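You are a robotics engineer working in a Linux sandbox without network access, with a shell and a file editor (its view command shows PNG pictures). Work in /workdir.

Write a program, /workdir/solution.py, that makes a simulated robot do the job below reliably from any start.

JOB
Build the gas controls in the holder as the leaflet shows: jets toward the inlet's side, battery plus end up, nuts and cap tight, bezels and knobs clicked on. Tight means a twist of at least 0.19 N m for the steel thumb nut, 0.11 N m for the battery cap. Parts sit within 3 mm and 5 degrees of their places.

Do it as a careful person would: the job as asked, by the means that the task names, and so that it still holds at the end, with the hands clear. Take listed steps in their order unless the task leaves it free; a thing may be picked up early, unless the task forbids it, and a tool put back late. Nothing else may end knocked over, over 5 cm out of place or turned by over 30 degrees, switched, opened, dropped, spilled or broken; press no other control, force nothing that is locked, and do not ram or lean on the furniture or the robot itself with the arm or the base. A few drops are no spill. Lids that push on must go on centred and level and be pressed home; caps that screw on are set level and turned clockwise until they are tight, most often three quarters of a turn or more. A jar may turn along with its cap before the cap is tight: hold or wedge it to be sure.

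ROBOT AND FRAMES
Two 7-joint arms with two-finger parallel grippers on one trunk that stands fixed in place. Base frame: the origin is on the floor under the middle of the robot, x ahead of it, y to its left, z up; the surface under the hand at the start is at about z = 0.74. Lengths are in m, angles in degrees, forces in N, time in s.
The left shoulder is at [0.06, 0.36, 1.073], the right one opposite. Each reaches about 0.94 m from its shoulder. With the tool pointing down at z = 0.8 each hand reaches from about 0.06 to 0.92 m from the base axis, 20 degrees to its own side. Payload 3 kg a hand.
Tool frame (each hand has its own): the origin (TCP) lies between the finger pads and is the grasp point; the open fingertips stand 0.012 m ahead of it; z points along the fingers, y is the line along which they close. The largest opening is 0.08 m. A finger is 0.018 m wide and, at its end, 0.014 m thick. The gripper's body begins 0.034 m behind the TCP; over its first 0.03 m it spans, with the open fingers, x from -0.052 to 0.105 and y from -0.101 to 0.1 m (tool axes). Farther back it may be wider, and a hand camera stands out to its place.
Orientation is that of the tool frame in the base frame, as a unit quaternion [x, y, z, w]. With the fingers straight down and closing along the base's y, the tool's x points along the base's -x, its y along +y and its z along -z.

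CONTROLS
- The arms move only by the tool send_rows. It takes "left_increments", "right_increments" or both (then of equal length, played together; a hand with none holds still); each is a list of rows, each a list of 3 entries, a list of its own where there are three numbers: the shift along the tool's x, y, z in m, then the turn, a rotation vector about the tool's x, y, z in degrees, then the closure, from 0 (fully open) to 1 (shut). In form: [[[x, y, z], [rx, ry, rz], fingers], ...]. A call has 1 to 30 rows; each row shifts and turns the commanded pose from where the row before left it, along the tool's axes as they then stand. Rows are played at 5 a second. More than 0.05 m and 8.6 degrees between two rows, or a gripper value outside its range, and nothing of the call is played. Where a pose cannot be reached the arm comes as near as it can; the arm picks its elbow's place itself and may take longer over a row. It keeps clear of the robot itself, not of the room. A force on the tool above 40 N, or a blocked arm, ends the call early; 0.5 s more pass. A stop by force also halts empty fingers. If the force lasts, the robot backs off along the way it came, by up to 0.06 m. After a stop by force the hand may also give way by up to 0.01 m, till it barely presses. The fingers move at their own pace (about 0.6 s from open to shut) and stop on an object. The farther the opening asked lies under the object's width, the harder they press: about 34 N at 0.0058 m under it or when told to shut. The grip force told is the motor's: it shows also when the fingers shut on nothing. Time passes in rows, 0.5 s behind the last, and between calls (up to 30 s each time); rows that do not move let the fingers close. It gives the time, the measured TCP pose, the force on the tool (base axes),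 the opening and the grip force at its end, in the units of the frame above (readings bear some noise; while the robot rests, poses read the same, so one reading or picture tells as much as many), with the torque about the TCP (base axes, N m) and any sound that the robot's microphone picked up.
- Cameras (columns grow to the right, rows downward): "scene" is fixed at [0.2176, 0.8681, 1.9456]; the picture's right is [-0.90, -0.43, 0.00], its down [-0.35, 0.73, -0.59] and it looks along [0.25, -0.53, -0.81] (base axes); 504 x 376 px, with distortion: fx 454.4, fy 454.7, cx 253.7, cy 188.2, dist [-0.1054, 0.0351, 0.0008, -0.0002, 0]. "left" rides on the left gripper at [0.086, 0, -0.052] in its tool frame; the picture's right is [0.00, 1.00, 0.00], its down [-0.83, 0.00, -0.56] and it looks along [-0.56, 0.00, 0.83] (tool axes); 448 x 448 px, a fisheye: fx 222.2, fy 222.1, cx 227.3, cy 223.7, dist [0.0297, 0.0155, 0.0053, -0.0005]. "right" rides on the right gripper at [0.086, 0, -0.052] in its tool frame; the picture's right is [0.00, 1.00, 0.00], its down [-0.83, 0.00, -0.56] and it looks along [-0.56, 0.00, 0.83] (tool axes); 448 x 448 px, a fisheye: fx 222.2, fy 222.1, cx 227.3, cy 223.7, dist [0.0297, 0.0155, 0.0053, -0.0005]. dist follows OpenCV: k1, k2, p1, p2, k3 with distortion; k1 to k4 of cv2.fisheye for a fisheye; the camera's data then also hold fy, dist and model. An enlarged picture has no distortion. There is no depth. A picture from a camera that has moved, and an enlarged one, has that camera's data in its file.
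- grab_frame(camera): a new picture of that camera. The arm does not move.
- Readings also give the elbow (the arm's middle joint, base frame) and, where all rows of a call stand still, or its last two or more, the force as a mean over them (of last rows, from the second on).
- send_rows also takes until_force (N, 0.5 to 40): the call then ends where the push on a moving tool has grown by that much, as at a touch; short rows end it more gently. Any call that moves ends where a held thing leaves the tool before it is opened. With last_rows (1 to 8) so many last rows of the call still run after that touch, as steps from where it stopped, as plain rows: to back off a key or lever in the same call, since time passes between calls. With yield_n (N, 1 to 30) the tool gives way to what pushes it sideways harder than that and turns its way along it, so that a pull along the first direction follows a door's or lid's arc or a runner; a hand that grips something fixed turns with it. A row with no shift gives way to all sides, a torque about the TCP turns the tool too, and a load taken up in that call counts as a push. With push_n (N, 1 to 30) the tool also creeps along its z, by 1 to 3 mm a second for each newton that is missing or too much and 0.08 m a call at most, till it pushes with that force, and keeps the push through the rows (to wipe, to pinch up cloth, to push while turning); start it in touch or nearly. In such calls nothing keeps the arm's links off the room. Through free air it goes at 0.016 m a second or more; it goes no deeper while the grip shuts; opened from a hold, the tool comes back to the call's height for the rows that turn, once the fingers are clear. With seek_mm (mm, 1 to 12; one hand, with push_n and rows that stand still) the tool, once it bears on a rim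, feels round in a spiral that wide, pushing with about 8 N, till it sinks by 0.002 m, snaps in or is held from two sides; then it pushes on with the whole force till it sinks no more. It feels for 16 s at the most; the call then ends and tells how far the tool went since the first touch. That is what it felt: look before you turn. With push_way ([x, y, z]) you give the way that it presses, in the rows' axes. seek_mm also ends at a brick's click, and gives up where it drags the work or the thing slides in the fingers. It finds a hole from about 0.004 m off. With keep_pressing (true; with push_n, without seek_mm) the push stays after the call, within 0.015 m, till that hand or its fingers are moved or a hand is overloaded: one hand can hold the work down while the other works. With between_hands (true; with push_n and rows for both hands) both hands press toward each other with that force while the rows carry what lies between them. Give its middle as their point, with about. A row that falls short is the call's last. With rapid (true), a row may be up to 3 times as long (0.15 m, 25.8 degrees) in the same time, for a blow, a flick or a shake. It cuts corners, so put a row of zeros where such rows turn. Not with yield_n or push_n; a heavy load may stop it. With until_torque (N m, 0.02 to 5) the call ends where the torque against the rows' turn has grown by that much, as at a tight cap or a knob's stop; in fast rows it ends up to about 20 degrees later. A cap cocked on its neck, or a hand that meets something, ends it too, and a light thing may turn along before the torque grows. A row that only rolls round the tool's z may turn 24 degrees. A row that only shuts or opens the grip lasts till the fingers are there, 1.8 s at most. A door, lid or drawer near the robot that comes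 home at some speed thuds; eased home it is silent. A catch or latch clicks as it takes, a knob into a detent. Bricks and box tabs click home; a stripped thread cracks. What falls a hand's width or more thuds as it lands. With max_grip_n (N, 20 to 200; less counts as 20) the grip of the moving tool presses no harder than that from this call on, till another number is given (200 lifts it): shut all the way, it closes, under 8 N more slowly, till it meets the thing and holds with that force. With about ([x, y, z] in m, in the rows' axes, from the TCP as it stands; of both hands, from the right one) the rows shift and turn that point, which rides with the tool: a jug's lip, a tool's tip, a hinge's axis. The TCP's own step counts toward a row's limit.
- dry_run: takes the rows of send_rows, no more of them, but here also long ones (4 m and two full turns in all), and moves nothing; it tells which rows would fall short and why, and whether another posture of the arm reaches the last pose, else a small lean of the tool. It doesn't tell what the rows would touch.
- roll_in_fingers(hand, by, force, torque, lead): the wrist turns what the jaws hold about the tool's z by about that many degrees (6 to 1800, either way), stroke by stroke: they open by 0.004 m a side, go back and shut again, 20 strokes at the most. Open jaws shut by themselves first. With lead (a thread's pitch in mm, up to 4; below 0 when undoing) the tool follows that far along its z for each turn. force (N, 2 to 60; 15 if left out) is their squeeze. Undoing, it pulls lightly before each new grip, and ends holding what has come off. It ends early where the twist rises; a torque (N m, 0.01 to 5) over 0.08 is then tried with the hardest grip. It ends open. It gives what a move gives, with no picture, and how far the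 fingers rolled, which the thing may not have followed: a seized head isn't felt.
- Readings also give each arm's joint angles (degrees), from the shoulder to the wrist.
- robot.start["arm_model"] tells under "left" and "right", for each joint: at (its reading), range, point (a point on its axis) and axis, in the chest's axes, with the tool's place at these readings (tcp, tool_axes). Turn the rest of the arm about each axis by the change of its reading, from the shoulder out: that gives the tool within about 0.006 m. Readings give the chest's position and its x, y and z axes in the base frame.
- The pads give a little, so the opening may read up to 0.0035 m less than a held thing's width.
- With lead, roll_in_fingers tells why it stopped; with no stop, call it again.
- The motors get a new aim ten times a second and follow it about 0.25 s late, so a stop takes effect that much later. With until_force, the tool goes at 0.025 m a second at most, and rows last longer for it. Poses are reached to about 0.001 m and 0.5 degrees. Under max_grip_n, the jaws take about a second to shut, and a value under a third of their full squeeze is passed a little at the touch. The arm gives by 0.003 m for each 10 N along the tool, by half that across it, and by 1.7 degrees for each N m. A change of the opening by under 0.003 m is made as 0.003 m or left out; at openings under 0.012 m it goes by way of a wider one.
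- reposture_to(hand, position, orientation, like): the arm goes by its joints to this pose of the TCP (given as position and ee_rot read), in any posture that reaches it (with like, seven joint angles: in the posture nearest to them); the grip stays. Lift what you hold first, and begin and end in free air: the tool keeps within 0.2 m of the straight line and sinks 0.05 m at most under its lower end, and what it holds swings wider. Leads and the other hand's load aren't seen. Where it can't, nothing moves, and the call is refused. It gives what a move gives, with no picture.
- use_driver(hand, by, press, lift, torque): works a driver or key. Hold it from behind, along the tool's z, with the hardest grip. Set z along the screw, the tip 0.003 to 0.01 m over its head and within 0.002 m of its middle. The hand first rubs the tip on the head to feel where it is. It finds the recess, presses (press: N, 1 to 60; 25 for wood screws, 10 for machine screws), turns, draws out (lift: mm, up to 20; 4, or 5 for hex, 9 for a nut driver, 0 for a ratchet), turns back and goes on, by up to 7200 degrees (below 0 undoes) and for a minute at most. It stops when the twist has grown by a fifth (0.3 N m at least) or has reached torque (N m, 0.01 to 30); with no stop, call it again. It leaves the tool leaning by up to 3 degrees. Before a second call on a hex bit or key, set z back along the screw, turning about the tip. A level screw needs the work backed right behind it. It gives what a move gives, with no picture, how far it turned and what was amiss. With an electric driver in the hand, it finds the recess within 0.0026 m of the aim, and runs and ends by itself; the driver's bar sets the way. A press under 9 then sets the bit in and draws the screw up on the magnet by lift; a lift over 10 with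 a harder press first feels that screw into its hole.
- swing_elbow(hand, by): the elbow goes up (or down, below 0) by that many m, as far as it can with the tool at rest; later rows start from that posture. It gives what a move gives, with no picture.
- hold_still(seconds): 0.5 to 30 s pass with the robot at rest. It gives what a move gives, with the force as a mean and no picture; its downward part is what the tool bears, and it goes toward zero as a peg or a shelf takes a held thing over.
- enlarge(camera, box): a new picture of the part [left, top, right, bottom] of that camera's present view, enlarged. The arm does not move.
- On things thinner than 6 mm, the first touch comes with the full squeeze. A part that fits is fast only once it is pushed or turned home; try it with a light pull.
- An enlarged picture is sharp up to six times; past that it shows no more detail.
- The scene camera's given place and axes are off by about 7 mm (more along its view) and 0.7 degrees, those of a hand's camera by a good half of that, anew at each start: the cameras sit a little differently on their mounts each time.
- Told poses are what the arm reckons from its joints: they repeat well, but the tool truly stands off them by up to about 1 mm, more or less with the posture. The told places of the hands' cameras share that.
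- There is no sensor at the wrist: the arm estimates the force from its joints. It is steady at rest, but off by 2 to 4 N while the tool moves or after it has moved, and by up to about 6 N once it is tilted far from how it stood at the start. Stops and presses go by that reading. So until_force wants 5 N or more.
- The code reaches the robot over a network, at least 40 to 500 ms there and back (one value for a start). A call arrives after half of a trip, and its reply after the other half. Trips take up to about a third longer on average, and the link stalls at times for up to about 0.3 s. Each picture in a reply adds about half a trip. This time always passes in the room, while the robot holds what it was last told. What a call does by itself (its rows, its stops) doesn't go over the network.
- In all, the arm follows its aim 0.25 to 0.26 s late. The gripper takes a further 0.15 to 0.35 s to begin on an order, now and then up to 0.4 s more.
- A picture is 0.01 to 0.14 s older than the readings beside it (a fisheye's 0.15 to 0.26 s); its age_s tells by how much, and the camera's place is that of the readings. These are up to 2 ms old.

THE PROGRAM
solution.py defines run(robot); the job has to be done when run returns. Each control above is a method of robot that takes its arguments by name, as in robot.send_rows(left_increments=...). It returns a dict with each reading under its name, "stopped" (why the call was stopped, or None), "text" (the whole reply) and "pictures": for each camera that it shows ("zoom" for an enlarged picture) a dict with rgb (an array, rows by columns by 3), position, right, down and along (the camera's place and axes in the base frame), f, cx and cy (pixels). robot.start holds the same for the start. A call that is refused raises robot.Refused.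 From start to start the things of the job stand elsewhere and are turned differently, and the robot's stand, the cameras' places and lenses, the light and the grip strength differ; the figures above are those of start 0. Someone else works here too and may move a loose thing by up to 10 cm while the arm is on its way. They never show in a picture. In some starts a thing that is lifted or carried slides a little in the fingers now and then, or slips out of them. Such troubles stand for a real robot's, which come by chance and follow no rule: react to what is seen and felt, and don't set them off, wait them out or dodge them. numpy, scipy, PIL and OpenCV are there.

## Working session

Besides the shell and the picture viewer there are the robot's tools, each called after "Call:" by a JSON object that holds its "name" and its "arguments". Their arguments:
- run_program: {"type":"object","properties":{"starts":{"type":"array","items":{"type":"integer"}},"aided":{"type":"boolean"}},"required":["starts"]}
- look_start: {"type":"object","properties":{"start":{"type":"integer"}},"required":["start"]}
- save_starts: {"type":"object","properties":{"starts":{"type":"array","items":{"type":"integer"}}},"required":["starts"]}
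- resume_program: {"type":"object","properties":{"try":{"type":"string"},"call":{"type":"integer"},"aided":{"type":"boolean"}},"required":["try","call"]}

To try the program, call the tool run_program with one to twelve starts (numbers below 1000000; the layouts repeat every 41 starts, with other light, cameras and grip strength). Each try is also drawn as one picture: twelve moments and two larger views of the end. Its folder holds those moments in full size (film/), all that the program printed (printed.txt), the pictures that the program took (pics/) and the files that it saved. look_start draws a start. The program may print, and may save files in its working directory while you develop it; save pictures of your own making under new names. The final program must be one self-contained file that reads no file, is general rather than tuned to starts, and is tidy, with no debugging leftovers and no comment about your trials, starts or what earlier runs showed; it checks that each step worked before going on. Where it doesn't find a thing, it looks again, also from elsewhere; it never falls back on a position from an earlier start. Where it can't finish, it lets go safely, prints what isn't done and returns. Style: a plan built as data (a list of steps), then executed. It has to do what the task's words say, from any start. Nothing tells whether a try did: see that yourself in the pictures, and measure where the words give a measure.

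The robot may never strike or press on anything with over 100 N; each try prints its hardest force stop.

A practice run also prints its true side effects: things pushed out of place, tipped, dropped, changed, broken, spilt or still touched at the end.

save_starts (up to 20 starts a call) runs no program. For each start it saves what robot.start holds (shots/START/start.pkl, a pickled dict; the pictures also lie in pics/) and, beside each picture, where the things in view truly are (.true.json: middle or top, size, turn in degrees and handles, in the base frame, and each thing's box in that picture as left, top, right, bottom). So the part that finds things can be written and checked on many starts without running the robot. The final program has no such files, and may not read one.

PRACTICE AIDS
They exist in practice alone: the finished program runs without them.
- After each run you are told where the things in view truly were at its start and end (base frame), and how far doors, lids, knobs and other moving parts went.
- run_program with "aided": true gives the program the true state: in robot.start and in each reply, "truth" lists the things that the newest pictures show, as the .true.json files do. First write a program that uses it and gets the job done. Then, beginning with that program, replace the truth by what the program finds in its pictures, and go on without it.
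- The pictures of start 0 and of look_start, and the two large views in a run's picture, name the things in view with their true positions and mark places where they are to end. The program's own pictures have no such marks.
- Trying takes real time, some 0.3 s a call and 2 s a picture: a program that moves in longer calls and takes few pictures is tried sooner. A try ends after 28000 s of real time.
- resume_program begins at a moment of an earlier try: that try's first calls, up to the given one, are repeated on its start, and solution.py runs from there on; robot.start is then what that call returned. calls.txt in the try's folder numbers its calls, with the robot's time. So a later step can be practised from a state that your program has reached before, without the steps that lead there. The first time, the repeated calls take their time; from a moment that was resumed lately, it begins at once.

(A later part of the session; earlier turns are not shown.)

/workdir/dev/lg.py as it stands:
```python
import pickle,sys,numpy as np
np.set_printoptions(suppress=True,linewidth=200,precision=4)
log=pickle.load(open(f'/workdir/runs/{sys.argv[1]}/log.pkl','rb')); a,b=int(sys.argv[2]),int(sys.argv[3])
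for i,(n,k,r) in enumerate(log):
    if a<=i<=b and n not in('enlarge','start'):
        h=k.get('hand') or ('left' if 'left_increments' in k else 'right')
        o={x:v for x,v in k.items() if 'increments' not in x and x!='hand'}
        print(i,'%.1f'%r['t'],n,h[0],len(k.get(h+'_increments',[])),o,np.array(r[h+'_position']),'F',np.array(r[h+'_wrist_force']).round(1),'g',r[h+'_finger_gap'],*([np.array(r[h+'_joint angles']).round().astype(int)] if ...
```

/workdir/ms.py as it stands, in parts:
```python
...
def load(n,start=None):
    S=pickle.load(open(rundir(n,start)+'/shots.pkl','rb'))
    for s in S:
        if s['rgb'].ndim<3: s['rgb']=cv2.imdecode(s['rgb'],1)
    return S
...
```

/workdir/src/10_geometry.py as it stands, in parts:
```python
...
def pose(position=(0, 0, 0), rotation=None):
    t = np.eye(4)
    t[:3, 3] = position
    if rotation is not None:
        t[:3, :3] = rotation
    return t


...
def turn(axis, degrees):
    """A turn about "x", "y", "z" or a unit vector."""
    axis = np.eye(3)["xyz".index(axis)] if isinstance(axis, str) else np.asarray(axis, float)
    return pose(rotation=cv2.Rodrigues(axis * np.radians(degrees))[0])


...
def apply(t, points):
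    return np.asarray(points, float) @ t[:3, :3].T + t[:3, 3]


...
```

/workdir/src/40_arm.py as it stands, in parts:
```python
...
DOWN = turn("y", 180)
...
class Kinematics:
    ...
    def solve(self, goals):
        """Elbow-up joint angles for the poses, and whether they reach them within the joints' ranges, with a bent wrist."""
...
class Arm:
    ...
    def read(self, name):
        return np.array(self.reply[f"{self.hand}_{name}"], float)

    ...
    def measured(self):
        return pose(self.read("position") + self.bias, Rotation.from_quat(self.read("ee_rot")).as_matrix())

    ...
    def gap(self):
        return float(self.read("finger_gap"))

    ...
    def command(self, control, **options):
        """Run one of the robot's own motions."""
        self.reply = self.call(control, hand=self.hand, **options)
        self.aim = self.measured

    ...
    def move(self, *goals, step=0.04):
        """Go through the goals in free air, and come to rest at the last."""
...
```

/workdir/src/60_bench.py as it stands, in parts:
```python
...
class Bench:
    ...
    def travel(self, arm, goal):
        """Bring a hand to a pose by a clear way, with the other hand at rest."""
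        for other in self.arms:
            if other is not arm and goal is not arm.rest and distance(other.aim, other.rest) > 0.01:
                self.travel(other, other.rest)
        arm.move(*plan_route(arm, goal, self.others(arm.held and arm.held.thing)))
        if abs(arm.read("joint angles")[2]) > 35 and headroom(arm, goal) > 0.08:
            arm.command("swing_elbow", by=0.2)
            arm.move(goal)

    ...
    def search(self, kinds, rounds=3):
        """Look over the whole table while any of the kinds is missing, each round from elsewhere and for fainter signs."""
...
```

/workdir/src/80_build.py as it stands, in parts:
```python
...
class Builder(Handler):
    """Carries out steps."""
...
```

View /workdir/v/a.png

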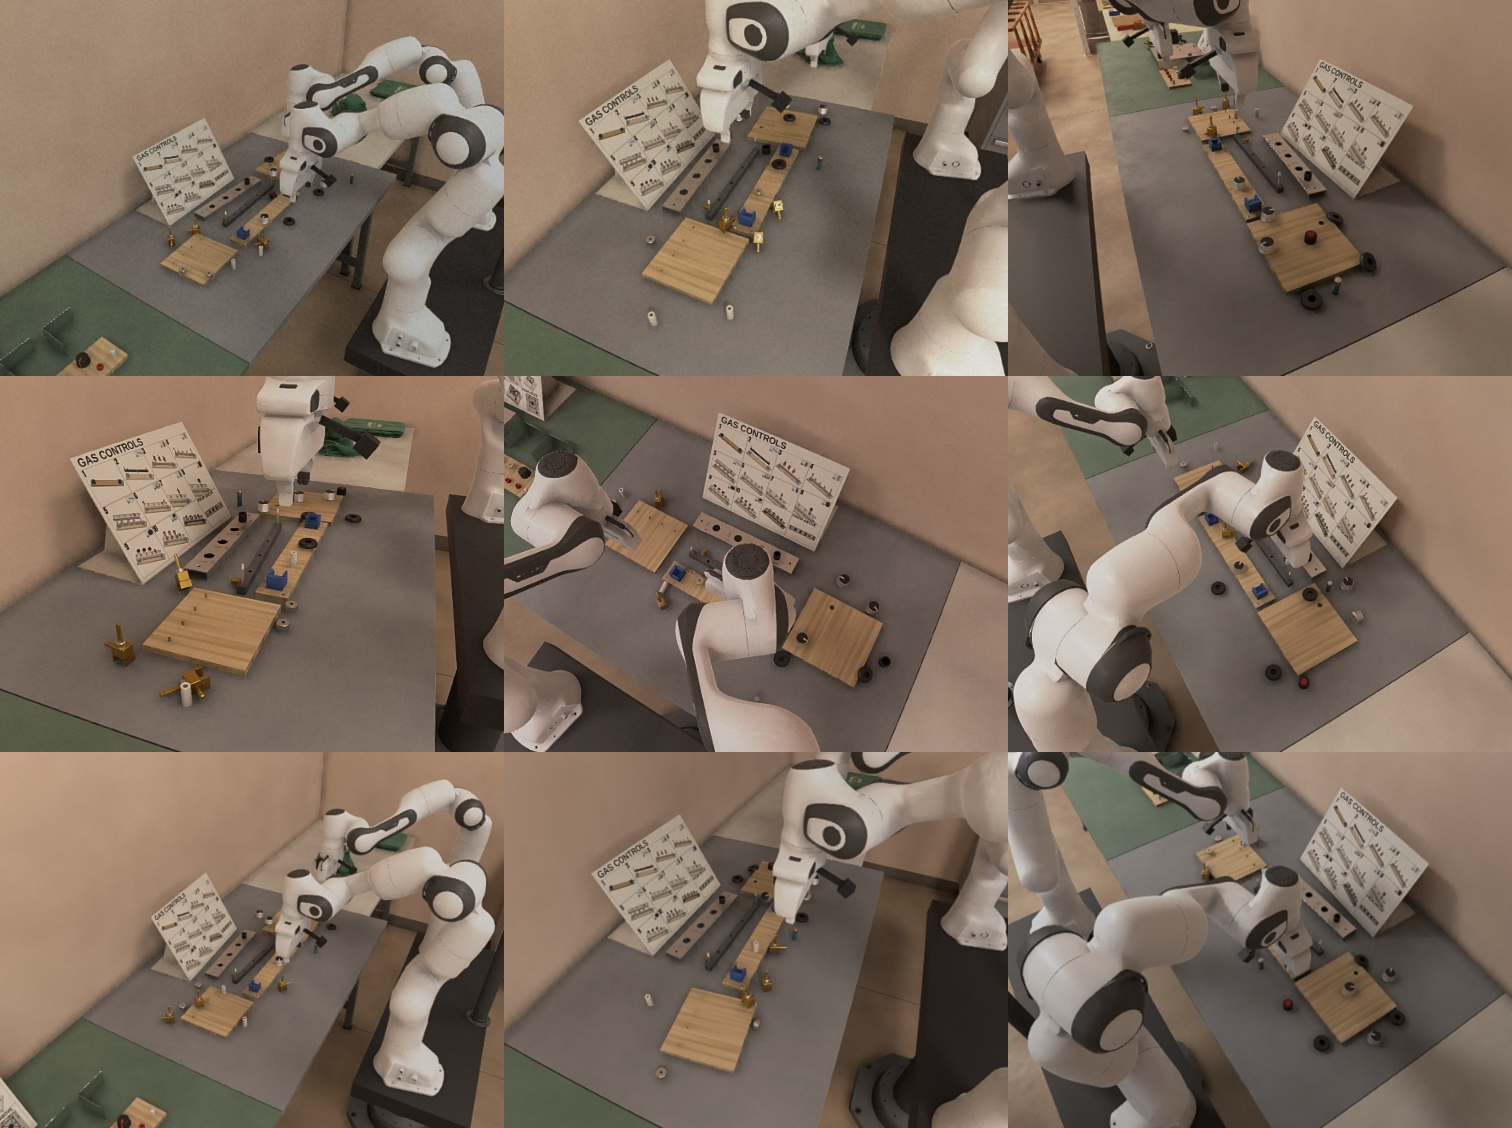

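```bash
cd /workdir && cat > dev/x_rep.py <<'E'


def run(robot):
    b = Builder(robot)
    def say(arm, s): print(s, 't %.1f' % arm.reply['t'], arm.read('joint angles').round(), arm.measured[:3, 3].round(3), arm.reply['stopped'], [l for l in arm.reply['text'].split('\n') if not l.startswith(('left_', 'right_', 'chest', 't:')) and 'allow a turn' not in l])
    def rep(arm, t, like, s):
        try:
            arm.command('reposture_to', position=t[:3, 3].tolist(), orientation=Rotation.from_matrix(t[:3, :3]).as_quat().tolist(), like=list(map(float, like))); say(arm, s)
        except Trouble as e: print(s, e)
    for arm in b.arms:
        arm.rest = pose((0.42, np.sign(arm.kinematics.shoulder[1]) * 0.76, 1.12)) @ DOWN
        b.travel(arm, arm.rest); say(arm, 'rest')
    for arm in b.arms[::-1]:
        s = np.sign(arm.kinematics.shoulder[1])
        for head, yaw, mirror in ((-s * 50, 90, 1), (-s * 20, -90, 1), (0, 0, 0.5), (-s * 10, 0, -1)):
            t = pose(arm.kinematics.shoulder + apply(turn('z', head), (0.56, 0, 0.04))) @ turn('z', yaw) @ DOWN
            b.travel(arm, t); say(arm, 'there')
            q = np.degrees(arm.kinematics.solve([t])[0][0]); m = q.copy(); m[0] -= 155 * mirror; m[2] += 155 * mirror; m[1] *= -1
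            print('  q', q.round(), 'm', m.round())
            rep(arm, t, np.clip(m, -160, 160), 'mirror')
            try: arm.move(pose(apply(turn('z', head), (0.15, 0, -0.1))) @ t); say(arm, 'out'); arm.move(t); say(arm, 'in')
            except Trouble as e: print(e)
            rep(arm, t, q, 'back')
        b.travel(arm, arm.rest); say(arm, 'rest')
E
./build dev/x_rep.py
```

```text
2084 solution.py
```

Call:
{"name": "run_program", "arguments": {"starts": [4]}}

```text
start 4: the program crashed; ended at 79 s after 27 calls; force stops 0; side effects: none; picture: runs/029_start4/film.png
truly, at the start (base frame, m): gas manifold middle [0.7, 0.182, 0.774], turned -88.0 degrees; control strip middle [0.791, 0.129, 0.762], turned -92.0 degrees; gas valve middle [0.617, 0.606, 0.779], turned -59.0 degrees; gas valve middle [0.595, 0.384, 0.793], turned 124.0 degrees; gas valve middle [0.741, 0.623, 0.779], turned -33.0 degrees; white spacer middle [0.731, 0.483, 0.772], turned -37.0 degrees; white spacer middle [0.821, 0.488, 0.758], turned 115.0 degrees; teal battery middle [0.65, -0.35, 0.765], turned -93.0 degrees; black bezel middle [0.59, -0.349, 0.747], turned -67.0 degrees; small silver knob middle [0.609, -0.085, 0.767], turned 176.0 degrees; black bezel middle [0.773, -0.155, 0.751], turned -47.0 degrees; small silver knob middle [0.588, 0.072, 0.765], turned -93.0 degrees; black bezel middle [0.759, -0.317, 0.756], turned 10.0 degrees; small silver knob middle [0.561, -0.183, 0.767], turned 15.0 degrees; steel thumb nut middle [0.528, 0.484, 0.747], turned 28.0 degrees; steel thumb nut middle [0.682, 0.614, 0.747], turned 176.0 degrees
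truly, at the end (base frame, m): gas manifold middle [0.7, 0.182, 0.774], turned -88.0 degrees; control strip middle [0.791, 0.129, 0.762], turned -92.0 degrees; gas valve middle [0.617, 0.606, 0.779], turned -59.0 degrees; gas valve middle [0.595, 0.384, 0.793], turned 124.0 degrees; gas valve middle [0.741, 0.623, 0.779], turned -33.0 degrees; white spacer middle [0.731, 0.483, 0.772], turned -37.0 degrees; white spacer middle [0.821, 0.488, 0.758], turned 115.0 degrees; teal battery middle [0.65, -0.35, 0.765], turned -93.0 degrees; black bezel middle [0.59, -0.349, 0.747], turned -67.0 degrees; small silver knob middle [0.609, -0.085, 0.767], turned 176.0 degrees; black bezel middle [0.773, -0.155, 0.751], turned -47.0 degrees; small silver knob middle [0.588, 0.072, 0.765], turned -93.0 degrees; black bezel middle [0.759, -0.317, 0.756], turned 10.0 degrees; small silver knob middle [0.561, -0.183, 0.767], turned 15.0 degrees; steel thumb nut middle [0.528, 0.484, 0.747], turned 28.0 degrees; steel thumb nut middle [0.682, 0.614, 0.747], turned 176.0 degrees
[0.42  0.069 1.114] None []
out t 24.3 [ 44.  32.   7.  82.  -4.  66. -38.] [0.517 0.184 1.012] None []
in t 26.5 [ 41.   0.   9. 112.  -0.  68. -40.] [0.42  0.069 1.113] None []
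back t 27.4 [ 41.   0.   9. 112.  -0.  68. -40.] [0.42  0.069 1.113] None []
there t 33.6 [ 22.   0.  -2. 112.   0.  68. 110.] [ 0.586 -0.168  1.113] None []
  q [ 20.   1.   0. 112.  -0.  68. 110.] m [-135.   -1.  155.  112.   -0.   68.  110.]
mirror t 38.6 [ 22.   0.  -2. 112.  -0.  68. 110.] [ 0.586 -0.169  1.114] None []
out t 40.8 [ 22.  32.  -2.  81.   2.  67. 109.] [ 0.728 -0.117  1.012] None []
in t 43.0 [ 22.   1.  -2. 111.   0.  68. 110.] [ 0.586 -0.169  1.113] None []
back t 43.9 [ 22.   1.  -2. 111.   0.  68. 110.] [ 0.587 -0.169  1.112] None []
there t 47.9 [ 12.   0. -12. 112.  -0.  68.   0.] [ 0.62  -0.36   1.114] None []
  q [ -0.   0.   0. 112.  -0.  68.  -0.] m [-78.  -0.  78. 112.  -0.  68.  -0.]
mirror t 51.0 [-63.   2.  63. 111.  -1.  68.   1.] [ 0.62  -0.36   1.113] None []
out t 53.2 [-34.  41.  47.  81. -30.  71.  16.] [ 0.77  -0.361  1.014] None []
in t 55.3 [-64.   1.  64. 112.  -0.  68.   0.] [ 0.62  -0.36   1.113] None []
back t 58.0 [-38.   1.  38. 112.  -1.  68.   1.] [ 0.62  -0.36   1.113] None []
there t 62.0 [-32.   1.  42. 111.  -1.  68.  10.] [ 0.612 -0.263  1.113] None []
  q [ 10.   0.   0. 112.  -0.  68.  10.] m [ 165.   -0. -155.  112.   -0.   68.   10.]
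mirror t 68.0 [-32.   0.  42. 112.  -0.  68.  10.] [ 0.611 -0.263  1.114] None []
out t 70.2 [-16.  37.  35.  81. -22.  69.  21.] [ 0.76  -0.238  1.013] None []
in t 72.4 [-30.   1.  40. 112.  -0.  68.  10.] [ 0.612 -0.263  1.112] None []
back t 74.3 [-30.   1.  40. 112.  -0.  68.  10.] [ 0.612 -0.263  1.112] None []
rest t 78.8 [-49.  -4.   0. 116.   0.  68. -48.] [ 0.418 -0.76   1.121] None []
Traceback (most recent call last):
  File "solution.py", line 2077, in run
    b.travel(arm, t); say(arm, 'there')
    ~~~~~~~~^^^^^^^^
  File "solution.py", line 1471, in travel
    arm.move(*plan_route(arm, goal, self.others(arm.held and arm.held.thing)))
              ~~~~~~~~~~^^^^^^^^^^^^^^^^^^^^^^^^^^^^^^^^^^^^^^^^^^^^^^^^^^^^^
  File "solution.py", line 1401, in plan_route
    raise Trouble(f"no clear way for the {arm.hand} hand")
<run_path>.Trouble: no clear way for the left hand
```

```bash
cd /workdir && head -12 runs/029_start4/printed.txt | cut -c1-200; ./py dev/lg.py 028_start4 316 345 q | cut -c1-110; ./py dev/lg.py 028_start7 45 75 q | cut -c1-110
```

```text
rest t 3.6 [-20.  -4. -27. 115.  -2.  68. -47.] [0.42 0.76 1.12] None []
rest t 11.5 [  0.  -5. -47. 115.  -4.  68. -45.] [ 0.42 -0.76  1.12] None []
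there t 17.3 [ 43.   0.   7. 112.   0.  68. -40.] [0.419 0.069 1.116] None []
  q [ 50.   0.   0. 112.  -0.  68. -40.] m [-105.   -0.  155.  112.   -0.   68.  -40.]
mirror t 22.1 [ 43.   0.   7. 112.   0.  68. -40.] [0.42  0.069 1.114] None []
out t 24.3 [ 44.  32.   7.  82.  -4.  66. -38.] [0.517 0.184 1.012] None []
in t 26.5 [ 41.   0.   9. 112.  -0.  68. -40.] [0.42  0.069 1.113] None []
back t 27.4 [ 41.   0.   9. 112.  -0.  68. -40.] [0.42  0.069 1.113] None []
there t 33.6 [ 22.   0.  -2. 112.   0.  68. 110.] [ 0.586 -0.168  1.113] None []
  q [ 20.   1.   0. 112.  -0.  68. 110.] m [-135.   -1.  155.  112.   -0.   68.  110.]
mirror t 38.6 [ 22.   0.  -2. 112.  -0.  68. 110.] [ 0.586 -0.169  1.114] None []
out t 40.8 [ 22.  32.  -2.  81.   2.  67. 109.] [ 0.728 -0.117  1.012] None []
316 590.0 swing_elbow r 0 {'by': 0.2} [ 0.3661 -0.1529  0.9395] F [-1.   0.1 -0.7] g 0.0175 [  48  -21  -25  1
317 591.4 send_rows r 4 {} [ 0.3656 -0.1538  0.9395] F [-0.9  0.2 -1. ] g 0.0175 [  48  -21  -25  166   70   3
319 597.4 send_rows r 22 {} [0.6695 0.0812 0.9521] F [ 0.6 -0.1  0.3] g 0.0175 [ 54  48 -28  69  21  68  26]  
321 599.3 send_rows r 6 {} [0.5896 0.081  0.8871] F [-0.8 -0.9 -0.5] g 0.0175 [ 62  40 -27  93  21  52  28]  
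323 602.9 send_rows r 12 {} [ 0.4462 -0.1244  0.9058] F [ 0.3  0.1 -0.3] g 0.0205 [ 70   0 -39 146   0  33  31
324 603.7 swing_elbow r 0 {'by': 0.2} [ 0.4462 -0.1243  0.9058] F [ 0.3  0.2 -0.2] g 0.0205 [ 70   0 -39 146  
325 605.1 send_rows r 4 {} [ 0.4463 -0.1244  0.9058] F [ 0.1  0.3 -0.6] g 0.0205 [ 70   1 -39 146   1  34  30]
327 607.1 send_rows r 6 {} [ 0.3665 -0.1249  0.8408] F [1.1 0.5 0.3] g 0.0205 [ 72   3 -34 158   6  19  33]  
329 610.6 send_rows r 10 {'until_force': 9} [ 0.3655 -0.1244  0.8059] F [0.3 0.  0.1] g 0.0205 [ 70  12 -28 15
330 611.8 send_rows r 3 {'until_force': 9} [ 0.366  -0.1247  0.8011] F [0.1 0.4 0.5] g 0.0205 [ 70  13 -26 157
331 612.8 send_rows r 2 {'until_force': 9} [ 0.3667 -0.1241  0.7985] F [0.1 0.2 0.9] g 0.0205 [ 68  13 -25 156
332 613.7 send_rows r 2 {'until_force': 9} [ 0.3663 -0.125   0.7961] F [-0.5  0.6  0.3] g 0.0205 [ 68  14 -24 
333 615.5 send_rows r 5 {} [ 0.3663 -0.1252  0.7959] F [0.1 1.  0.5] g 0.0063 [ 68  14 -24 156  27  13  17]  
334 618.3 send_rows r 11 {} [ 0.3656 -0.1253  0.8359] F [ 0.9 -0.2 -2.3] g 0.0063 [ 75   4 -36 158   8  18  31
335 621.7 send_rows r 14 {} [0.5891 0.0804 0.8569] F [ 0.7 -0.1 -2.2] g 0.0063 [ 64  43 -29  93  26  50  25]  
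337 623.2 send_rows r 2 {'until_force': 9} [0.5889 0.08   0.8534] F [ 0.1  0.5 -1.6] g 0.0063 [ 64  44 -29  93
338 624.3 send_rows r 3 {'until_force': 9} [0.589  0.0798 0.8487] F [ 0.   0.5 -0.5] g 0.0063 [ 64  44 -28  93
339 625.3 send_rows r 2 {'until_force': 9} [0.5886 0.0812 0.8463] F [-0.2 -0.3 -0.8] g 0.0063 [ 64  45 -28  92
340 626.3 send_rows r 2 {'until_force': 9} [0.589  0.0798 0.8449] F [-0.2  0.4 -0.5] g 0.0063 [ 64  44 -28  93
341 629.9 send_rows r 15 {'until_force': 7} [0.5891 0.0803 0.829 ] F [ 0.2 -0.3  0.6] g 0.0063 [ 63  46 -27  9
342 631.8 send_rows r 5 {} [0.5891 0.0803 0.829 ] F [0.5 0.1 0.7] g 0.0163 [ 63  46 -27  93  26  48  25]  
343 633.8 send_rows r 7 {} [0.589  0.0792 0.8737] F [-0.2  0.1 -1.1] g 0.0163 [ 64  42 -29  93  24  51  26]  
344 635.2 send_rows r 4 {} [0.589  0.0792 0.8736] F [-0.2  0.1 -1. ] g 0.0163 [ 64  42 -29  93  24  51  26]  
46 95.4 send_rows l 13 {} [0.4095 0.2867 1.0212] F [ 1.4 -1.   1.1] g 0.0799 [-33 -24  41 142  17  77  -4]  
47 96.5 swing_elbow l 0 {'by': 0.2} [0.4095 0.2868 1.0212] F [ 1.6 -0.1  0.6] g 0.0799 [-24 -21  32 142  13  7
48 97.9 send_rows l 4 {} [0.409  0.2877 1.0211] F [ 1.8 -0.5  0. ] g 0.0799 [-24 -21  32 142  13  76  -1]  
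50 101.1 send_rows l 12 {} [0.3607 0.5206 1.0993] F [0.4 0.1 0.5] g 0.0799 [-34 -39   5 151   3  68 -32]  
51 105.4 send_rows r 18 {} [ 0.4101 -0.0132  1.0202] F [0.7 0.5 0.1] g 0.0799 [-61 -20  96 120  30  79  21]  
52 106.7 swing_elbow r 0 {'by': 0.2} [ 0.4103 -0.0134  1.0204] F [1.2 0.2 0.5] g 0.0799 [-75  -6 114 121  19  
53 108.1 send_rows r 4 {} [ 0.4098 -0.0117  1.022 ] F [ 1.9 -0.2 -0.1] g 0.0799 [-75  -6 114 121  19  74  30] 
55 111.8 send_rows r 14 {} [ 0.7528 -0.0119  1.0488] F [0.2 0.9 0.6] g 0.0799 [-134  -59  130   42   42   90  
56 113.4 swing_elbow r 0 {'by': 0.2} [ 0.7525 -0.0118  1.0491] F [0.4 0.9 0.9] g 0.0799 [-144  -52  160   44  
57 114.8 send_rows r 4 {} [ 0.7534 -0.0123  1.0473] F [-0.1  1.3  1.1] g 0.0799 [-144  -52  160   44   16   85
59 118.3 send_rows r 13 {} [ 0.7303 -0.3119  1.022 ] F [0.9 0.9 0.7] g 0.0799 [-148  -50  131   62   32  101  
60 119.5 swing_elbow r 0 {'by': 0.2} [ 0.7303 -0.312   1.0218] F [0.9 0.3 0.2] g 0.0799 [-157  -44  148   63  
61 120.9 send_rows r 4 {} [ 0.7304 -0.3121  1.0218] F [1.7 0.2 0. ] g 0.0799 [-157  -44  148   63   20   98   
63 124.4 send_rows r 13 {} [ 0.4102 -0.3113  1.0204] F [1.7 0.3 1.3] g 0.0799 [-122   28  131  143  -15   77  
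64 125.7 swing_elbow r 0 {'by': 0.2} [ 0.4102 -0.3111  1.0207] F [1.7 0.3 1.3] g 0.0799 [-142   21  150  143  
65 127.1 send_rows r 4 {} [ 0.4106 -0.312   1.0218] F [1.1 0.4 1.4] g 0.0799 [-142   21  150  143   -7   75   
67 137.4 send_rows r 11 {} [ 0.3621 -0.5203  1.1004] F [1.1 2.5 0.1] g 0.0799 [-144   63  132  147  -42   87  
68 138.6 swing_elbow r 0 {'by': 0.2} [ 0.3622 -0.5196  1.1007] F [1.8 1.5 1. ] g 0.0799 [-163   49  143  149  
69 140.0 send_rows r 4 {} [ 0.3611 -0.5204  1.1003] F [1.3 0.7 0.5] g 0.0799 [-162   50  142  149  -29   77   
70 142.9 send_rows l 11 {} [0.3359 0.6709 1.0468] F [ 0.6 -0.4 -1.1] g 0.0799 [-31 -22 -17 145  -7  57 -88]  
72 146.3 send_rows l 13 {} [0.6564 0.6691 1.0462] F [ 0.3 -0.5 -0.1] g 0.0799 [-20  23  -8  90   4  67 -75]  
74 149.8 send_rows l 13 {} [0.6546 0.3692 1.047 ] F [0.8 1.  0.2] g 0.0799 [ -2   9   2 110   0  61 -46]  
```

```bash
cd /workdir && cat > dev/x_rep.py <<'E'


def run(robot):
    b = Builder(robot)
    def say(arm, s): print(s, 't %.1f' % arm.reply['t'], arm.read('joint angles').round().astype(int), arm.measured[:3, 3].round(3), arm.reply['stopped'] or '', [l for l in arm.reply['text'].split('\n') if not l.startswith(('left_', 'right_', 'chest', 't:')) and 'allow a turn' not in l] or '')
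    def rep(arm, t, like, s):
        try:
            arm.command('reposture_to', position=t[:3, 3].tolist(), orientation=Rotation.from_matrix(t[:3, :3]).as_quat().tolist(), like=list(map(float, like))); say(arm, s)
        except Trouble as e: print(s, e)
    def P(x, y, z): return pose((x, y, z)) @ DOWN
    def like(t): return np.degrees(arm.kinematics.solve([t])[0][0])
    b.travel(b.arms[0], P(0.42, 0.76, 1.12))
    arm = b.arms[1]
    def wind():
        for k in range(4):
            if arm.read('joint angles')[2] > 110: break
            arm.move(P(0.36, -0.52, 1.1)); arm.command('swing_elbow', by=0.2); arm.move(P(0.36, -0.52, 1.1)); arm.move(P(0.41, -0.013, 1.06)); arm.move(P(0.72, -0.012, 1.06))
        arm.move(P(0.72, -0.012, 1.06)); arm.command('swing_elbow', by=0.2); say(arm, 'wound')
    for name, t0, t in (('same far', None, P(0.72, -0.012, 1.06)), ('to far side', None, P(0.6, -0.76, 1.08)), ('to near', None, P(0.42, -0.3, 1.08)), ('near', P(0.42, -0.2, 1.08), P(0.42, -0.2, 1.08)), ('near to far', P(0.42, -0.2, 1.08), P(0.72, -0.2, 1.06))):
        try:
            wind()
            if t0 is not None: arm.move(t0); say(arm, '  at')
            for k in range(2): rep(arm, t, like(t), '  ' + name)
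        except Trouble as e: print(e)
E
./build dev/x_rep.py
```

```text
2084 solution.py
```

Call:
{"name": "run_program", "arguments": {"starts": [4]}}

```text
start 4: the program ran to its end; ended at 252 s after 100 calls; force stops 0; side effects: none; picture: runs/030_start4/film.png
truly, at the start (base frame, m): gas manifold middle [0.7, 0.182, 0.774], turned -88.0 degrees; control strip middle [0.791, 0.129, 0.762], turned -92.0 degrees; gas valve middle [0.617, 0.606, 0.779], turned -59.0 degrees; gas valve middle [0.595, 0.384, 0.793], turned 124.0 degrees; gas valve middle [0.741, 0.623, 0.779], turned -33.0 degrees; white spacer middle [0.731, 0.483, 0.772], turned -37.0 degrees; white spacer middle [0.821, 0.488, 0.758], turned 115.0 degrees; teal battery middle [0.65, -0.35, 0.765], turned -93.0 degrees; black bezel middle [0.59, -0.349, 0.747], turned -67.0 degrees; small silver knob middle [0.609, -0.085, 0.767], turned 176.0 degrees; black bezel middle [0.773, -0.155, 0.751], turned -47.0 degrees; small silver knob middle [0.588, 0.072, 0.765], turned -93.0 degrees; black bezel middle [0.759, -0.317, 0.756], turned 10.0 degrees; small silver knob middle [0.561, -0.183, 0.767], turned 15.0 degrees; steel thumb nut middle [0.528, 0.484, 0.747], turned 28.0 degrees; steel thumb nut middle [0.682, 0.614, 0.747], turned 176.0 degrees
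truly, at the end (base frame, m): gas manifold middle [0.7, 0.182, 0.774], turned -88.0 degrees; control strip middle [0.791, 0.129, 0.762], turned -92.0 degrees; gas valve middle [0.617, 0.606, 0.779], turned -59.0 degrees; gas valve middle [0.595, 0.384, 0.793], turned 124.0 degrees; gas valve middle [0.741, 0.623, 0.779], turned -33.0 degrees; white spacer middle [0.731, 0.483, 0.772], turned -37.0 degrees; white spacer middle [0.821, 0.488, 0.758], turned 115.0 degrees; teal battery middle [0.65, -0.35, 0.765], turned -93.0 degrees; black bezel middle [0.59, -0.349, 0.747], turned -67.0 degrees; small silver knob middle [0.609, -0.085, 0.767], turned 176.0 degrees; black bezel middle [0.773, -0.155, 0.751], turned -47.0 degrees; small silver knob middle [0.588, 0.072, 0.765], turned -93.0 degrees; black bezel middle [0.759, -0.317, 0.756], turned 10.0 degrees; small silver knob middle [0.561, -0.183, 0.767], turned 15.0 degrees; steel thumb nut middle [0.528, 0.484, 0.747], turned 28.0 degrees; steel thumb nut middle [0.682, 0.614, 0.747], turned 176.0 degrees
wound t 47.8 [-138  -42  157   62   15   79   21] [ 0.719 -0.012  1.059]  ['right hand out of reach, approached as far as the arm can: row 1']
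  same far t 53.9 [27 40  1 62 -1 78 28] [ 0.72  -0.012  1.06 ]  
  same far t 54.6 [27 40  1 62 -1 78 28] [ 0.72  -0.012  1.06 ]  
wound t 110.5 [-138  -41  157   62   15   79   21] [ 0.719 -0.011  1.061]  ['right hand out of reach, approached as far as the arm can: row 1']
  to far side t 115.7 [-37  22   0  87   0  71 -36] [ 0.6   -0.76   1.081]  
  to far side t 116.5 [-37  22   0  87   0  71 -36] [ 0.6   -0.76   1.081]  
wound t 144.6 [-137  -42  155   62   16   79   21] [ 0.718 -0.012  1.059]  ['right hand out of reach, approached as far as the arm can: row 1']
  to near t 149.8 [  9 -33   0 149   0  64   9] [ 0.42 -0.3   1.08]  
  to near t 150.6 [  9 -33   0 149   0  64   9] [ 0.42 -0.3   1.08]  
wound t 191.3 [-134  -44  149   61   21   81   19] [ 0.72  -0.014  1.059]  ['right hand out of reach, approached as far as the arm can: row 1']
  at t 194.3 [-116   34  144  144  -22   66   42] [ 0.42  -0.2    1.079]  
  near t 200.1 [ 24 -27   0 145   0  63  24] [ 0.42 -0.2   1.08]  
  near t 200.9 [ 24 -27   0 145   0  63  24] [ 0.42 -0.2   1.08]  
wound t 243.6 [-138  -41  157   62   15   79   21] [ 0.718 -0.012  1.061]  ['right hand out of reach, approached as far as the arm can: row 1']
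  at t 246.6 [-116   34  144  144  -21   66   42] [ 0.42 -0.2   1.08]  
  near to far t 251.4 [13 24  1 88  0 69 14] [ 0.72 -0.2   1.06]  
  near to far t 252.2 [13 24  1 88  0 69 14] [ 0.72 -0.2   1.06]
```

```bash
cd /workdir && ./py dev/warn.py 028_start16 | cut -c1-230 | head -24; grep -A8 "^== 30[0-9]\|^== 31[0-9]" runs/028_start16/full.txt | cut -c1-200 | head -14; ./py dev/lg.py 028_start16 318 328 q | cut -c1-250;  grep -A6 "^== 6[01][0-9]" runs/028_start16/full.txt | cut -c1-200 | head -8; ./py dev/lg.py 028_start16 616 624 q | cut -c1-250
```

```text
# 028_start16
   [relocate knob right] 140 load gap 35.2 sup 0.66 d [-0.23 0.11 12.3 ] [ 0. -0.75 0.84]
   [fit manifold left] 200 seek True at [-0.04 0.13 -0.24] F [ 1.6 -0.2 -0.2] T [0.22 0.27 0.01] gap 0.0199 ['the left tool went since', 'stop 5 (left hand): it s']
   [relocate valve right] == 282 relocate valve right cost 9.0 from [0.416 0.132 0.753] tilt 89 hold [-5.5 0. 42.1] slant -50.0 yaw 162 lean 39 -> [0.441 0.13 0.797] yaw 120 lean 46
   [relocate valve right] 306 measure valve [0.429 0.1287 0.7785] tilt 0.3 sup 0.41 like 0.93 [ 3.47 -0.36 0.2 ] mm [0.26 0.02 1.17] deg
   [fit valve 3] 324 TROUBLE ['advance', 'fit_in', '<genexpr>', 'insert', 'travel', 'move']
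   [fit valve 3] valve 3: the left hand did not get there (stopped in row 24 (left hand): the force on the tool passed its limit at 40 N (the readings are from after the stop); the comman
   [fit valve 3] 326 TROUBLE ['empty_hands', 'put_down', 'travel', 'move']
   [fit valve 3] valve 3: the left hand did not get there (stopped in row 21 (left hand): the held thing left the tool; the commanded pose is now the measured one)
   [fit spacer 2] 415 seek True at [ 0.38 -2.13 -2.01] F [0.1 0.2 1.1] T [-0.05 0.04 -0.12] gap 0.0144 ['the left tool went since', 'stops so far: 1, the har', 'stop 5 (left hand): it s']
   [fit cap right] 574 seek True at [-1.59 -1.4 3.4 ] F [2.7 0.4 1. ] T [0.09 0.07 0.14] gap 0.0297 ['the right tool went sinc', 'stops so far: 1, the har', 'stop 5 (right hand): it ']
   [fit bezel 2] 618 measure bezel [0.5372 0.0053 0.7477] tilt 1.0 sup 0.31 like 0.62 [-0.08 0.96 -0.23] mm [ 0.79 -0.59 -0.04] deg
   [fit bezel 2] 622 TROUBLE ['advance', 'fit_in', 'take', 'home_in']
   [fit bezel 2] bezel 2: the right hand met something
   [fit bezel 2] 630 measure bezel [0.5388 0.01 0.7452] tilt 7.3 sup 0.04 like 0.02 [-4.18 -0.01 -3.01] mm [ 4.64 -5.62 11.96] deg
   [fit bezel 2] 641 TROUBLE ['advance', 'fit_in', 'take']
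   [fit bezel 2] bezel 2: the bezel is not where it was
   [fit bezel 2] 672 p28 at [0.55 0.19 0.47] F [-0.3 -2.3 1.5] T [ 0.09 -0.05 -0.08] gap 0.0154 ['heard: snap', 'stops so far: 1, the har', 'stop 18 (right hand): fo']
   [fit knob 1] 720 TROUBLE ['advance', 'fit_in', '<genexpr>', 'insert', 'travel', 'move']
   [fit knob 1] knob 1: the left hand did not get there (stopped in row 5 (left hand): the held thing left the tool; the commanded pose is now the measured one)
   [relocate knob right] 808 measure knob [0.4286 0.127 0.7604] tilt 90.2 sup 0.42 like 0.96 [-1.67 -0.87 -0.54] mm [ 0.88 0.6 154.81] deg
   [relocate knob left] == 808 relocate knob left cost 8.4 from [0.429 0.127 0.76 ] tilt 90 hold [ 0. 0. 15.] slant 80.0 yaw -120 lean 10 -> [0.43 0.128 0.762] yaw -30 lean 53
   [relocate knob right] == 862 relocate knob right cost 10.0 from [ 0.378 -0.038 0.754] tilt 180 hold [0. 0. 3.] slant 150.0 yaw 142 lean 30 -> [ 0.439 -0.078 0.762] yaw 30 lean 51
   [relocate knob right] 882 TROUBLE ['advance', '<genexpr>', 'relocate', 'put_down', 'measure', 'views_from', 'travel', 'plan_route']
== 306 fit valve 3 left cost 0.8 from [0.429 0.129 0.778] tilt 0 hold [ 0.8  0.  42. ] slant 0 yaw -149 lean 0 -> [0.64  0.032 0.83 ] yaw 0 lean 0
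311 aim [ 0.06 -0.16  0.23] mm [0. 0. 0.] deg sup 0.78
317 measure valve [0.4288 0.1279 0.7791] tilt 0.1 sup 0.60 like 0.91 [-0.7   0.52  0.64] mm [-0.    0.08 -0.34] deg
321 grasp left err [-0.01 -0.96  0.01] mm [-0.2   0.3  -0.05] deg
324 TROUBLE ['advance', 'fit_in', '<genexpr>', 'insert', 'travel', 'move']
valve 3: the left hand did not get there (stopped in row 24 (left hand): the force on the tool passed its limit at 40 N (the readings are from after the stop); the commanded pose is now the measured o
326 TROUBLE ['empty_hands', 'put_down', 'travel', 'move']
valve 3: the left hand did not get there (stopped in row 21 (left hand): the held thing left the tool; the commanded pose is now the measured one)
== 334 fit valve 3 left cost 0.8 from [0.44  0.12  0.779] tilt 0 hold [ 0.8  0.  42. ] slant 0 yaw -137 lean 0 -> [0.64  0.032 0.83 ] yaw 0 lean 0
318 649.7 send_rows l 10 {'until_force': 9} [0.438  0.1341 0.806 ] F [ 1.3 -0.8 -0.1] g 0.0215 [  -1   18   27  147  -24   19 -102]  
319 651.0 send_rows l 3 {'until_force': 9} [0.4389 0.1345 0.8013] F [ 1.6 -0.9  1.8] g 0.0215 [   0   18   26  147  -26   19 -100]  
320 652.1 send_rows l 2 {'until_force': 9} [0.4391 0.1347 0.7995] F [2.6 1.2 2.8] g 0.0215 [   1   19   25  146  -26   18 -100]  
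321 653.2 send_rows l 2 {'until_force': 9} [0.4382 0.1357 0.7967] F [ 2.4 -0.5  1.9] g 0.0215 [  1  19  24 147 -27  17 -99]  
322 655.2 send_rows l 5 {} [0.4383 0.1356 0.7967] F [ 3.1 -1.9  1.9] g 0.0063 [   1   19   25  147  -26   17 -100]  
323 658.1 send_rows l 11 {} [0.4382 0.1356 0.8364] F [ 1.7 -0.7 -0.2] g 0.006 [  -5   12   33  149  -16   22 -107]  
324 663.5 send_rows l 25 {} [0.6393 0.0332 0.8632] F [ 0.7  0.1 -0.3] g 0.0061 [ 20  35  11 100  -9  45  35] stopped in row 24 (left hand): the force on the tool passed its limit at 40 N (the readings are from after the stop); the commanded pose is n
325 665.2 send_rows l 5 {} [0.6393 0.0332 0.863 ] F [ 1.1  0.3 -1. ] g 0.0061 [ 20  36  11 100  -9  46  35]  
326 670.3 send_rows l 25 {} [0.4386 0.1345 0.8766] F [ 2.  -1.  -0.6] g 0.0 [  -7    4   37  149   -5   28 -115] stopped in row 21 (left hand): the held thing left the tool; the commanded pose is now the measured one 
327 672.0 send_rows l 5 {} [0.4385 0.1343 0.8766] F [ 1.7 -1.  -0.5] g 0.0 [  -7    4   37  149   -5   28 -115]  
328 678.8 send_rows l 27 {} [0.4263 0.1274 0.9865] F [1.8 0.3 1.4] g 0.0796 [ -7  -4  35 133  12  68  22]  
== 610 fit bezel 2 right cost 4.6 from [0.536 0.006 0.748] tilt 0 hold [ 0.   0.  16.5] slant 0.0 yaw 15 lean 0 -> [0.639 0.112 0.839] yaw 90 lean 0
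614 aim [-0.11  0.29 -0.49] mm [0. 0. 0.] deg sup 0.87
618 measure bezel [0.5372 0.0053 0.7477] tilt 1.0 sup 0.31 like 0.62 [-0.08  0.96 -0.23] mm [ 0.79 -0.59 -0.04] deg
622 TROUBLE ['advance', 'fit_in', 'take', 'home_in']
bezel 2: the right hand met something
MARK 622 t 2306
== 622 fit bezel 2 right cost 4.6 from [0.537 0.005 0.748] tilt 0 hold [ 0.   0.  16.5] slant 0.0 yaw 0 lean 0 -> [0.639 0.112 0.838] yaw 90 lean 0
617 1656.1 send_rows r 6 {} [0.5353 0.0052 0.8029] F [ 0.2 -1.5  1.1] g 0.0627 [ 32  33   5 116  -6  32  26]  
619 1659.9 send_rows r 10 {'until_force': 9} [0.5361 0.0052 0.7671] F [ 0.6 -0.5  0.6] g 0.0627 [ 32  38   5 114  -6  28  27]  
620 1661.5 send_rows r 3 {'until_force': 9} [0.5362 0.0056 0.7661] F [ 0.3 -0.3  1.3] g 0.0627 [ 32  38   5 114  -6  28  26] stopped in row 3 (right hand): the force on the tool changed by as much as was asked; the commanded pose now lies on the row'
621 1663.2 send_rows r 5 {} [0.5362 0.0056 0.7661] F [ 0.3 -0.3  1.3] g 0.0627 [ 32  38   5 114  -6  28  26]  
622 1665.2 send_rows r 7 {} [0.5367 0.0052 0.8108] F [ 0.2 -0.6  0.9] g 0.0627 [ 32  32   6 116  -5  32  26]  
623 1671.7 send_rows r 16 {} [0.6387 0.1921 0.9524] F [ 0.8 -1.   0.6] g 0.0627 [ 37  65  18  35 -16  82 -42]  
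```

```bash
cd /workdir && ./py - <<'E'
import glob,re,pickle
import numpy as np
rows=[];slides=[]
for f in sorted(glob.glob('runs/02[5-8]_start*/full.txt')):
    L=open(f).read().split('\n')
    for i,l in enumerate(L):
        m=re.match(r'(\d+) measure (\w+).* sup ([\d.]+) like ([\d.]+)',l)
        if m:
            nxt=[x for x in L[i+1:i+5] if re.search('not gripped|met something|not where|another way',x)]
            rows.append((float(m[3])+float(m[4]),float(m[3]),float(m[4]),f.split('/')[1],m[1],m[2],nxt[0][-30:] if nxt else ''))
        m=re.match(r'(\d+) load gap.* d \[(.*?)\]',l)
        if m: slides.append((np.linalg.norm(np.array(m[2].split(),float)),f.split('/')[1],l[:110]))
print(len(rows))
for r in sorted(rows):
    if 0.6<r[0]<1.32: print('%.2f'%r[0],*r[1:])
print(len(slides))
for s in sorted(slides)[::-1][:14]: print('%.1f'%s[0],*s[1:])
for f in sorted(glob.glob('runs/02[78]_start*/log.pkl')):
    log=pickle.load(open(f,'rb')); t=[l for l in log[-1][2]['text'].split('\n') if 'stops so far' in l] or [l for l in log[-2][2]['text'].split('\n') if 'stops so far' in l]
    if t: print(f,t)
E
```

```text
622
0.67 0.07 0.6 028_start13 418 knob : the knob is not where it was
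0.82 0.24 0.58 027_start24 823 knob 
0.92 0.34 0.58 028_start4 649 bezel l 1: the bezel was not gripped
0.93 0.31 0.62 028_start16 618 bezel : the right hand met something
0.97 0.15 0.82 027_start14 908 knob 
1.03 0.03 1.0 028_start6 445 spacer the spacer is not where it was
1.04 0.04 1.0 026_start20 479 nut 2: the nut is not where it was
1.05 0.05 1.0 028_start11 591 spacer the spacer is not where it was
1.08 0.08 1.0 028_start9 437 nut 1: the nut is not where it was
1.09 0.48 0.61 028_start3 686 cap cap: the cap was not gripped
1.11 0.43 0.68 028_start13 406 knob trip: the knob was not gripped
1.12 0.31 0.81 028_start3 339 valve 
1.14 0.73 0.41 027_start27 345 spacer 
1.16 0.16 1.0 028_start7 610 nut 
1.19 0.3 0.89 028_start6 295 valve 
1.24 0.37 0.87 028_start6 149 bezel 
1.30 0.34 0.96 028_start9 422 nut nut 1: the nut was not gripped
1.31 0.35 0.96 028_start6 432 spacer  2: the spacer was not gripped
1.31 0.4 0.91 028_start6 858 bezel 
393
12.3 028_start16 140 load gap 35.2 sup 0.66 d [-0.23  0.11 12.3 ] [ 0.   -0.75  0.84]
7.8 027_start8 403 load gap 22.3 sup 0.73 d [-7.71  0.18  1.42] [-0.75 -2.73 -3.54]
6.8 028_start6 546 load gap 22.0 sup 0.70 d [ 6.58 -0.28 -1.49] [-0.66 -1.67 -3.44]
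6.1 028_start3 329 load gap 6.0 sup 0.54 d [3.55 0.24 4.96] [ 0.04 -3.98 -0.12]
4.8 028_start0 314 load gap 13.9 sup 0.51 d [-3.81 -0.05  2.91] [ 0.1   5.21 -1.64]
4.6 027_start14 933 load gap 36.2 sup 0.62 d [ 0.3  -0.11  4.54] [-0.05 -0.67 -0.65]
4.2 028_start11 333 load gap 7.3 sup 0.65 d [-3.76 -0.41  1.74] [-0.   -0.6   0.06]
3.4 028_start6 559 load gap 22.0 sup 0.68 d [ 3.36 -0.26 -0.18] [-0.17 -1.92 -1.98]
3.3 028_start7 404 load gap 7.6 sup 0.48 d [0.42 2.4  2.21] [ 0.   -4.43 -0.25]
3.2 028_start7 322 load gap 6.1 sup 0.64 d [ 1.13  2.69 -1.37] [ 0.03  0.07 -1.05]
3.2 028_start7 375 load gap 6.1 sup 0.64 d [ 1.11  2.64 -1.46] [ 0.01  0.06 -0.85]
3.2 028_start16 409 load gap 14.4 sup 0.61 d [-2.45 -0.05  2.02] [ 0.12  2.79 -3.71]
3.0 028_start7 448 load gap 6.1 sup 0.60 d [ 1.1   2.68 -0.85] [ 0.01 -0.06 -1.07]
2.9 028_start7 710 load gap 24.1 sup 0.76 d [ 1.57  2.38 -0.72] [-0.    0.22 -0.09]
runs/028_start16/log.pkl ['stops so far: 1, the hardest at 40 N']
```

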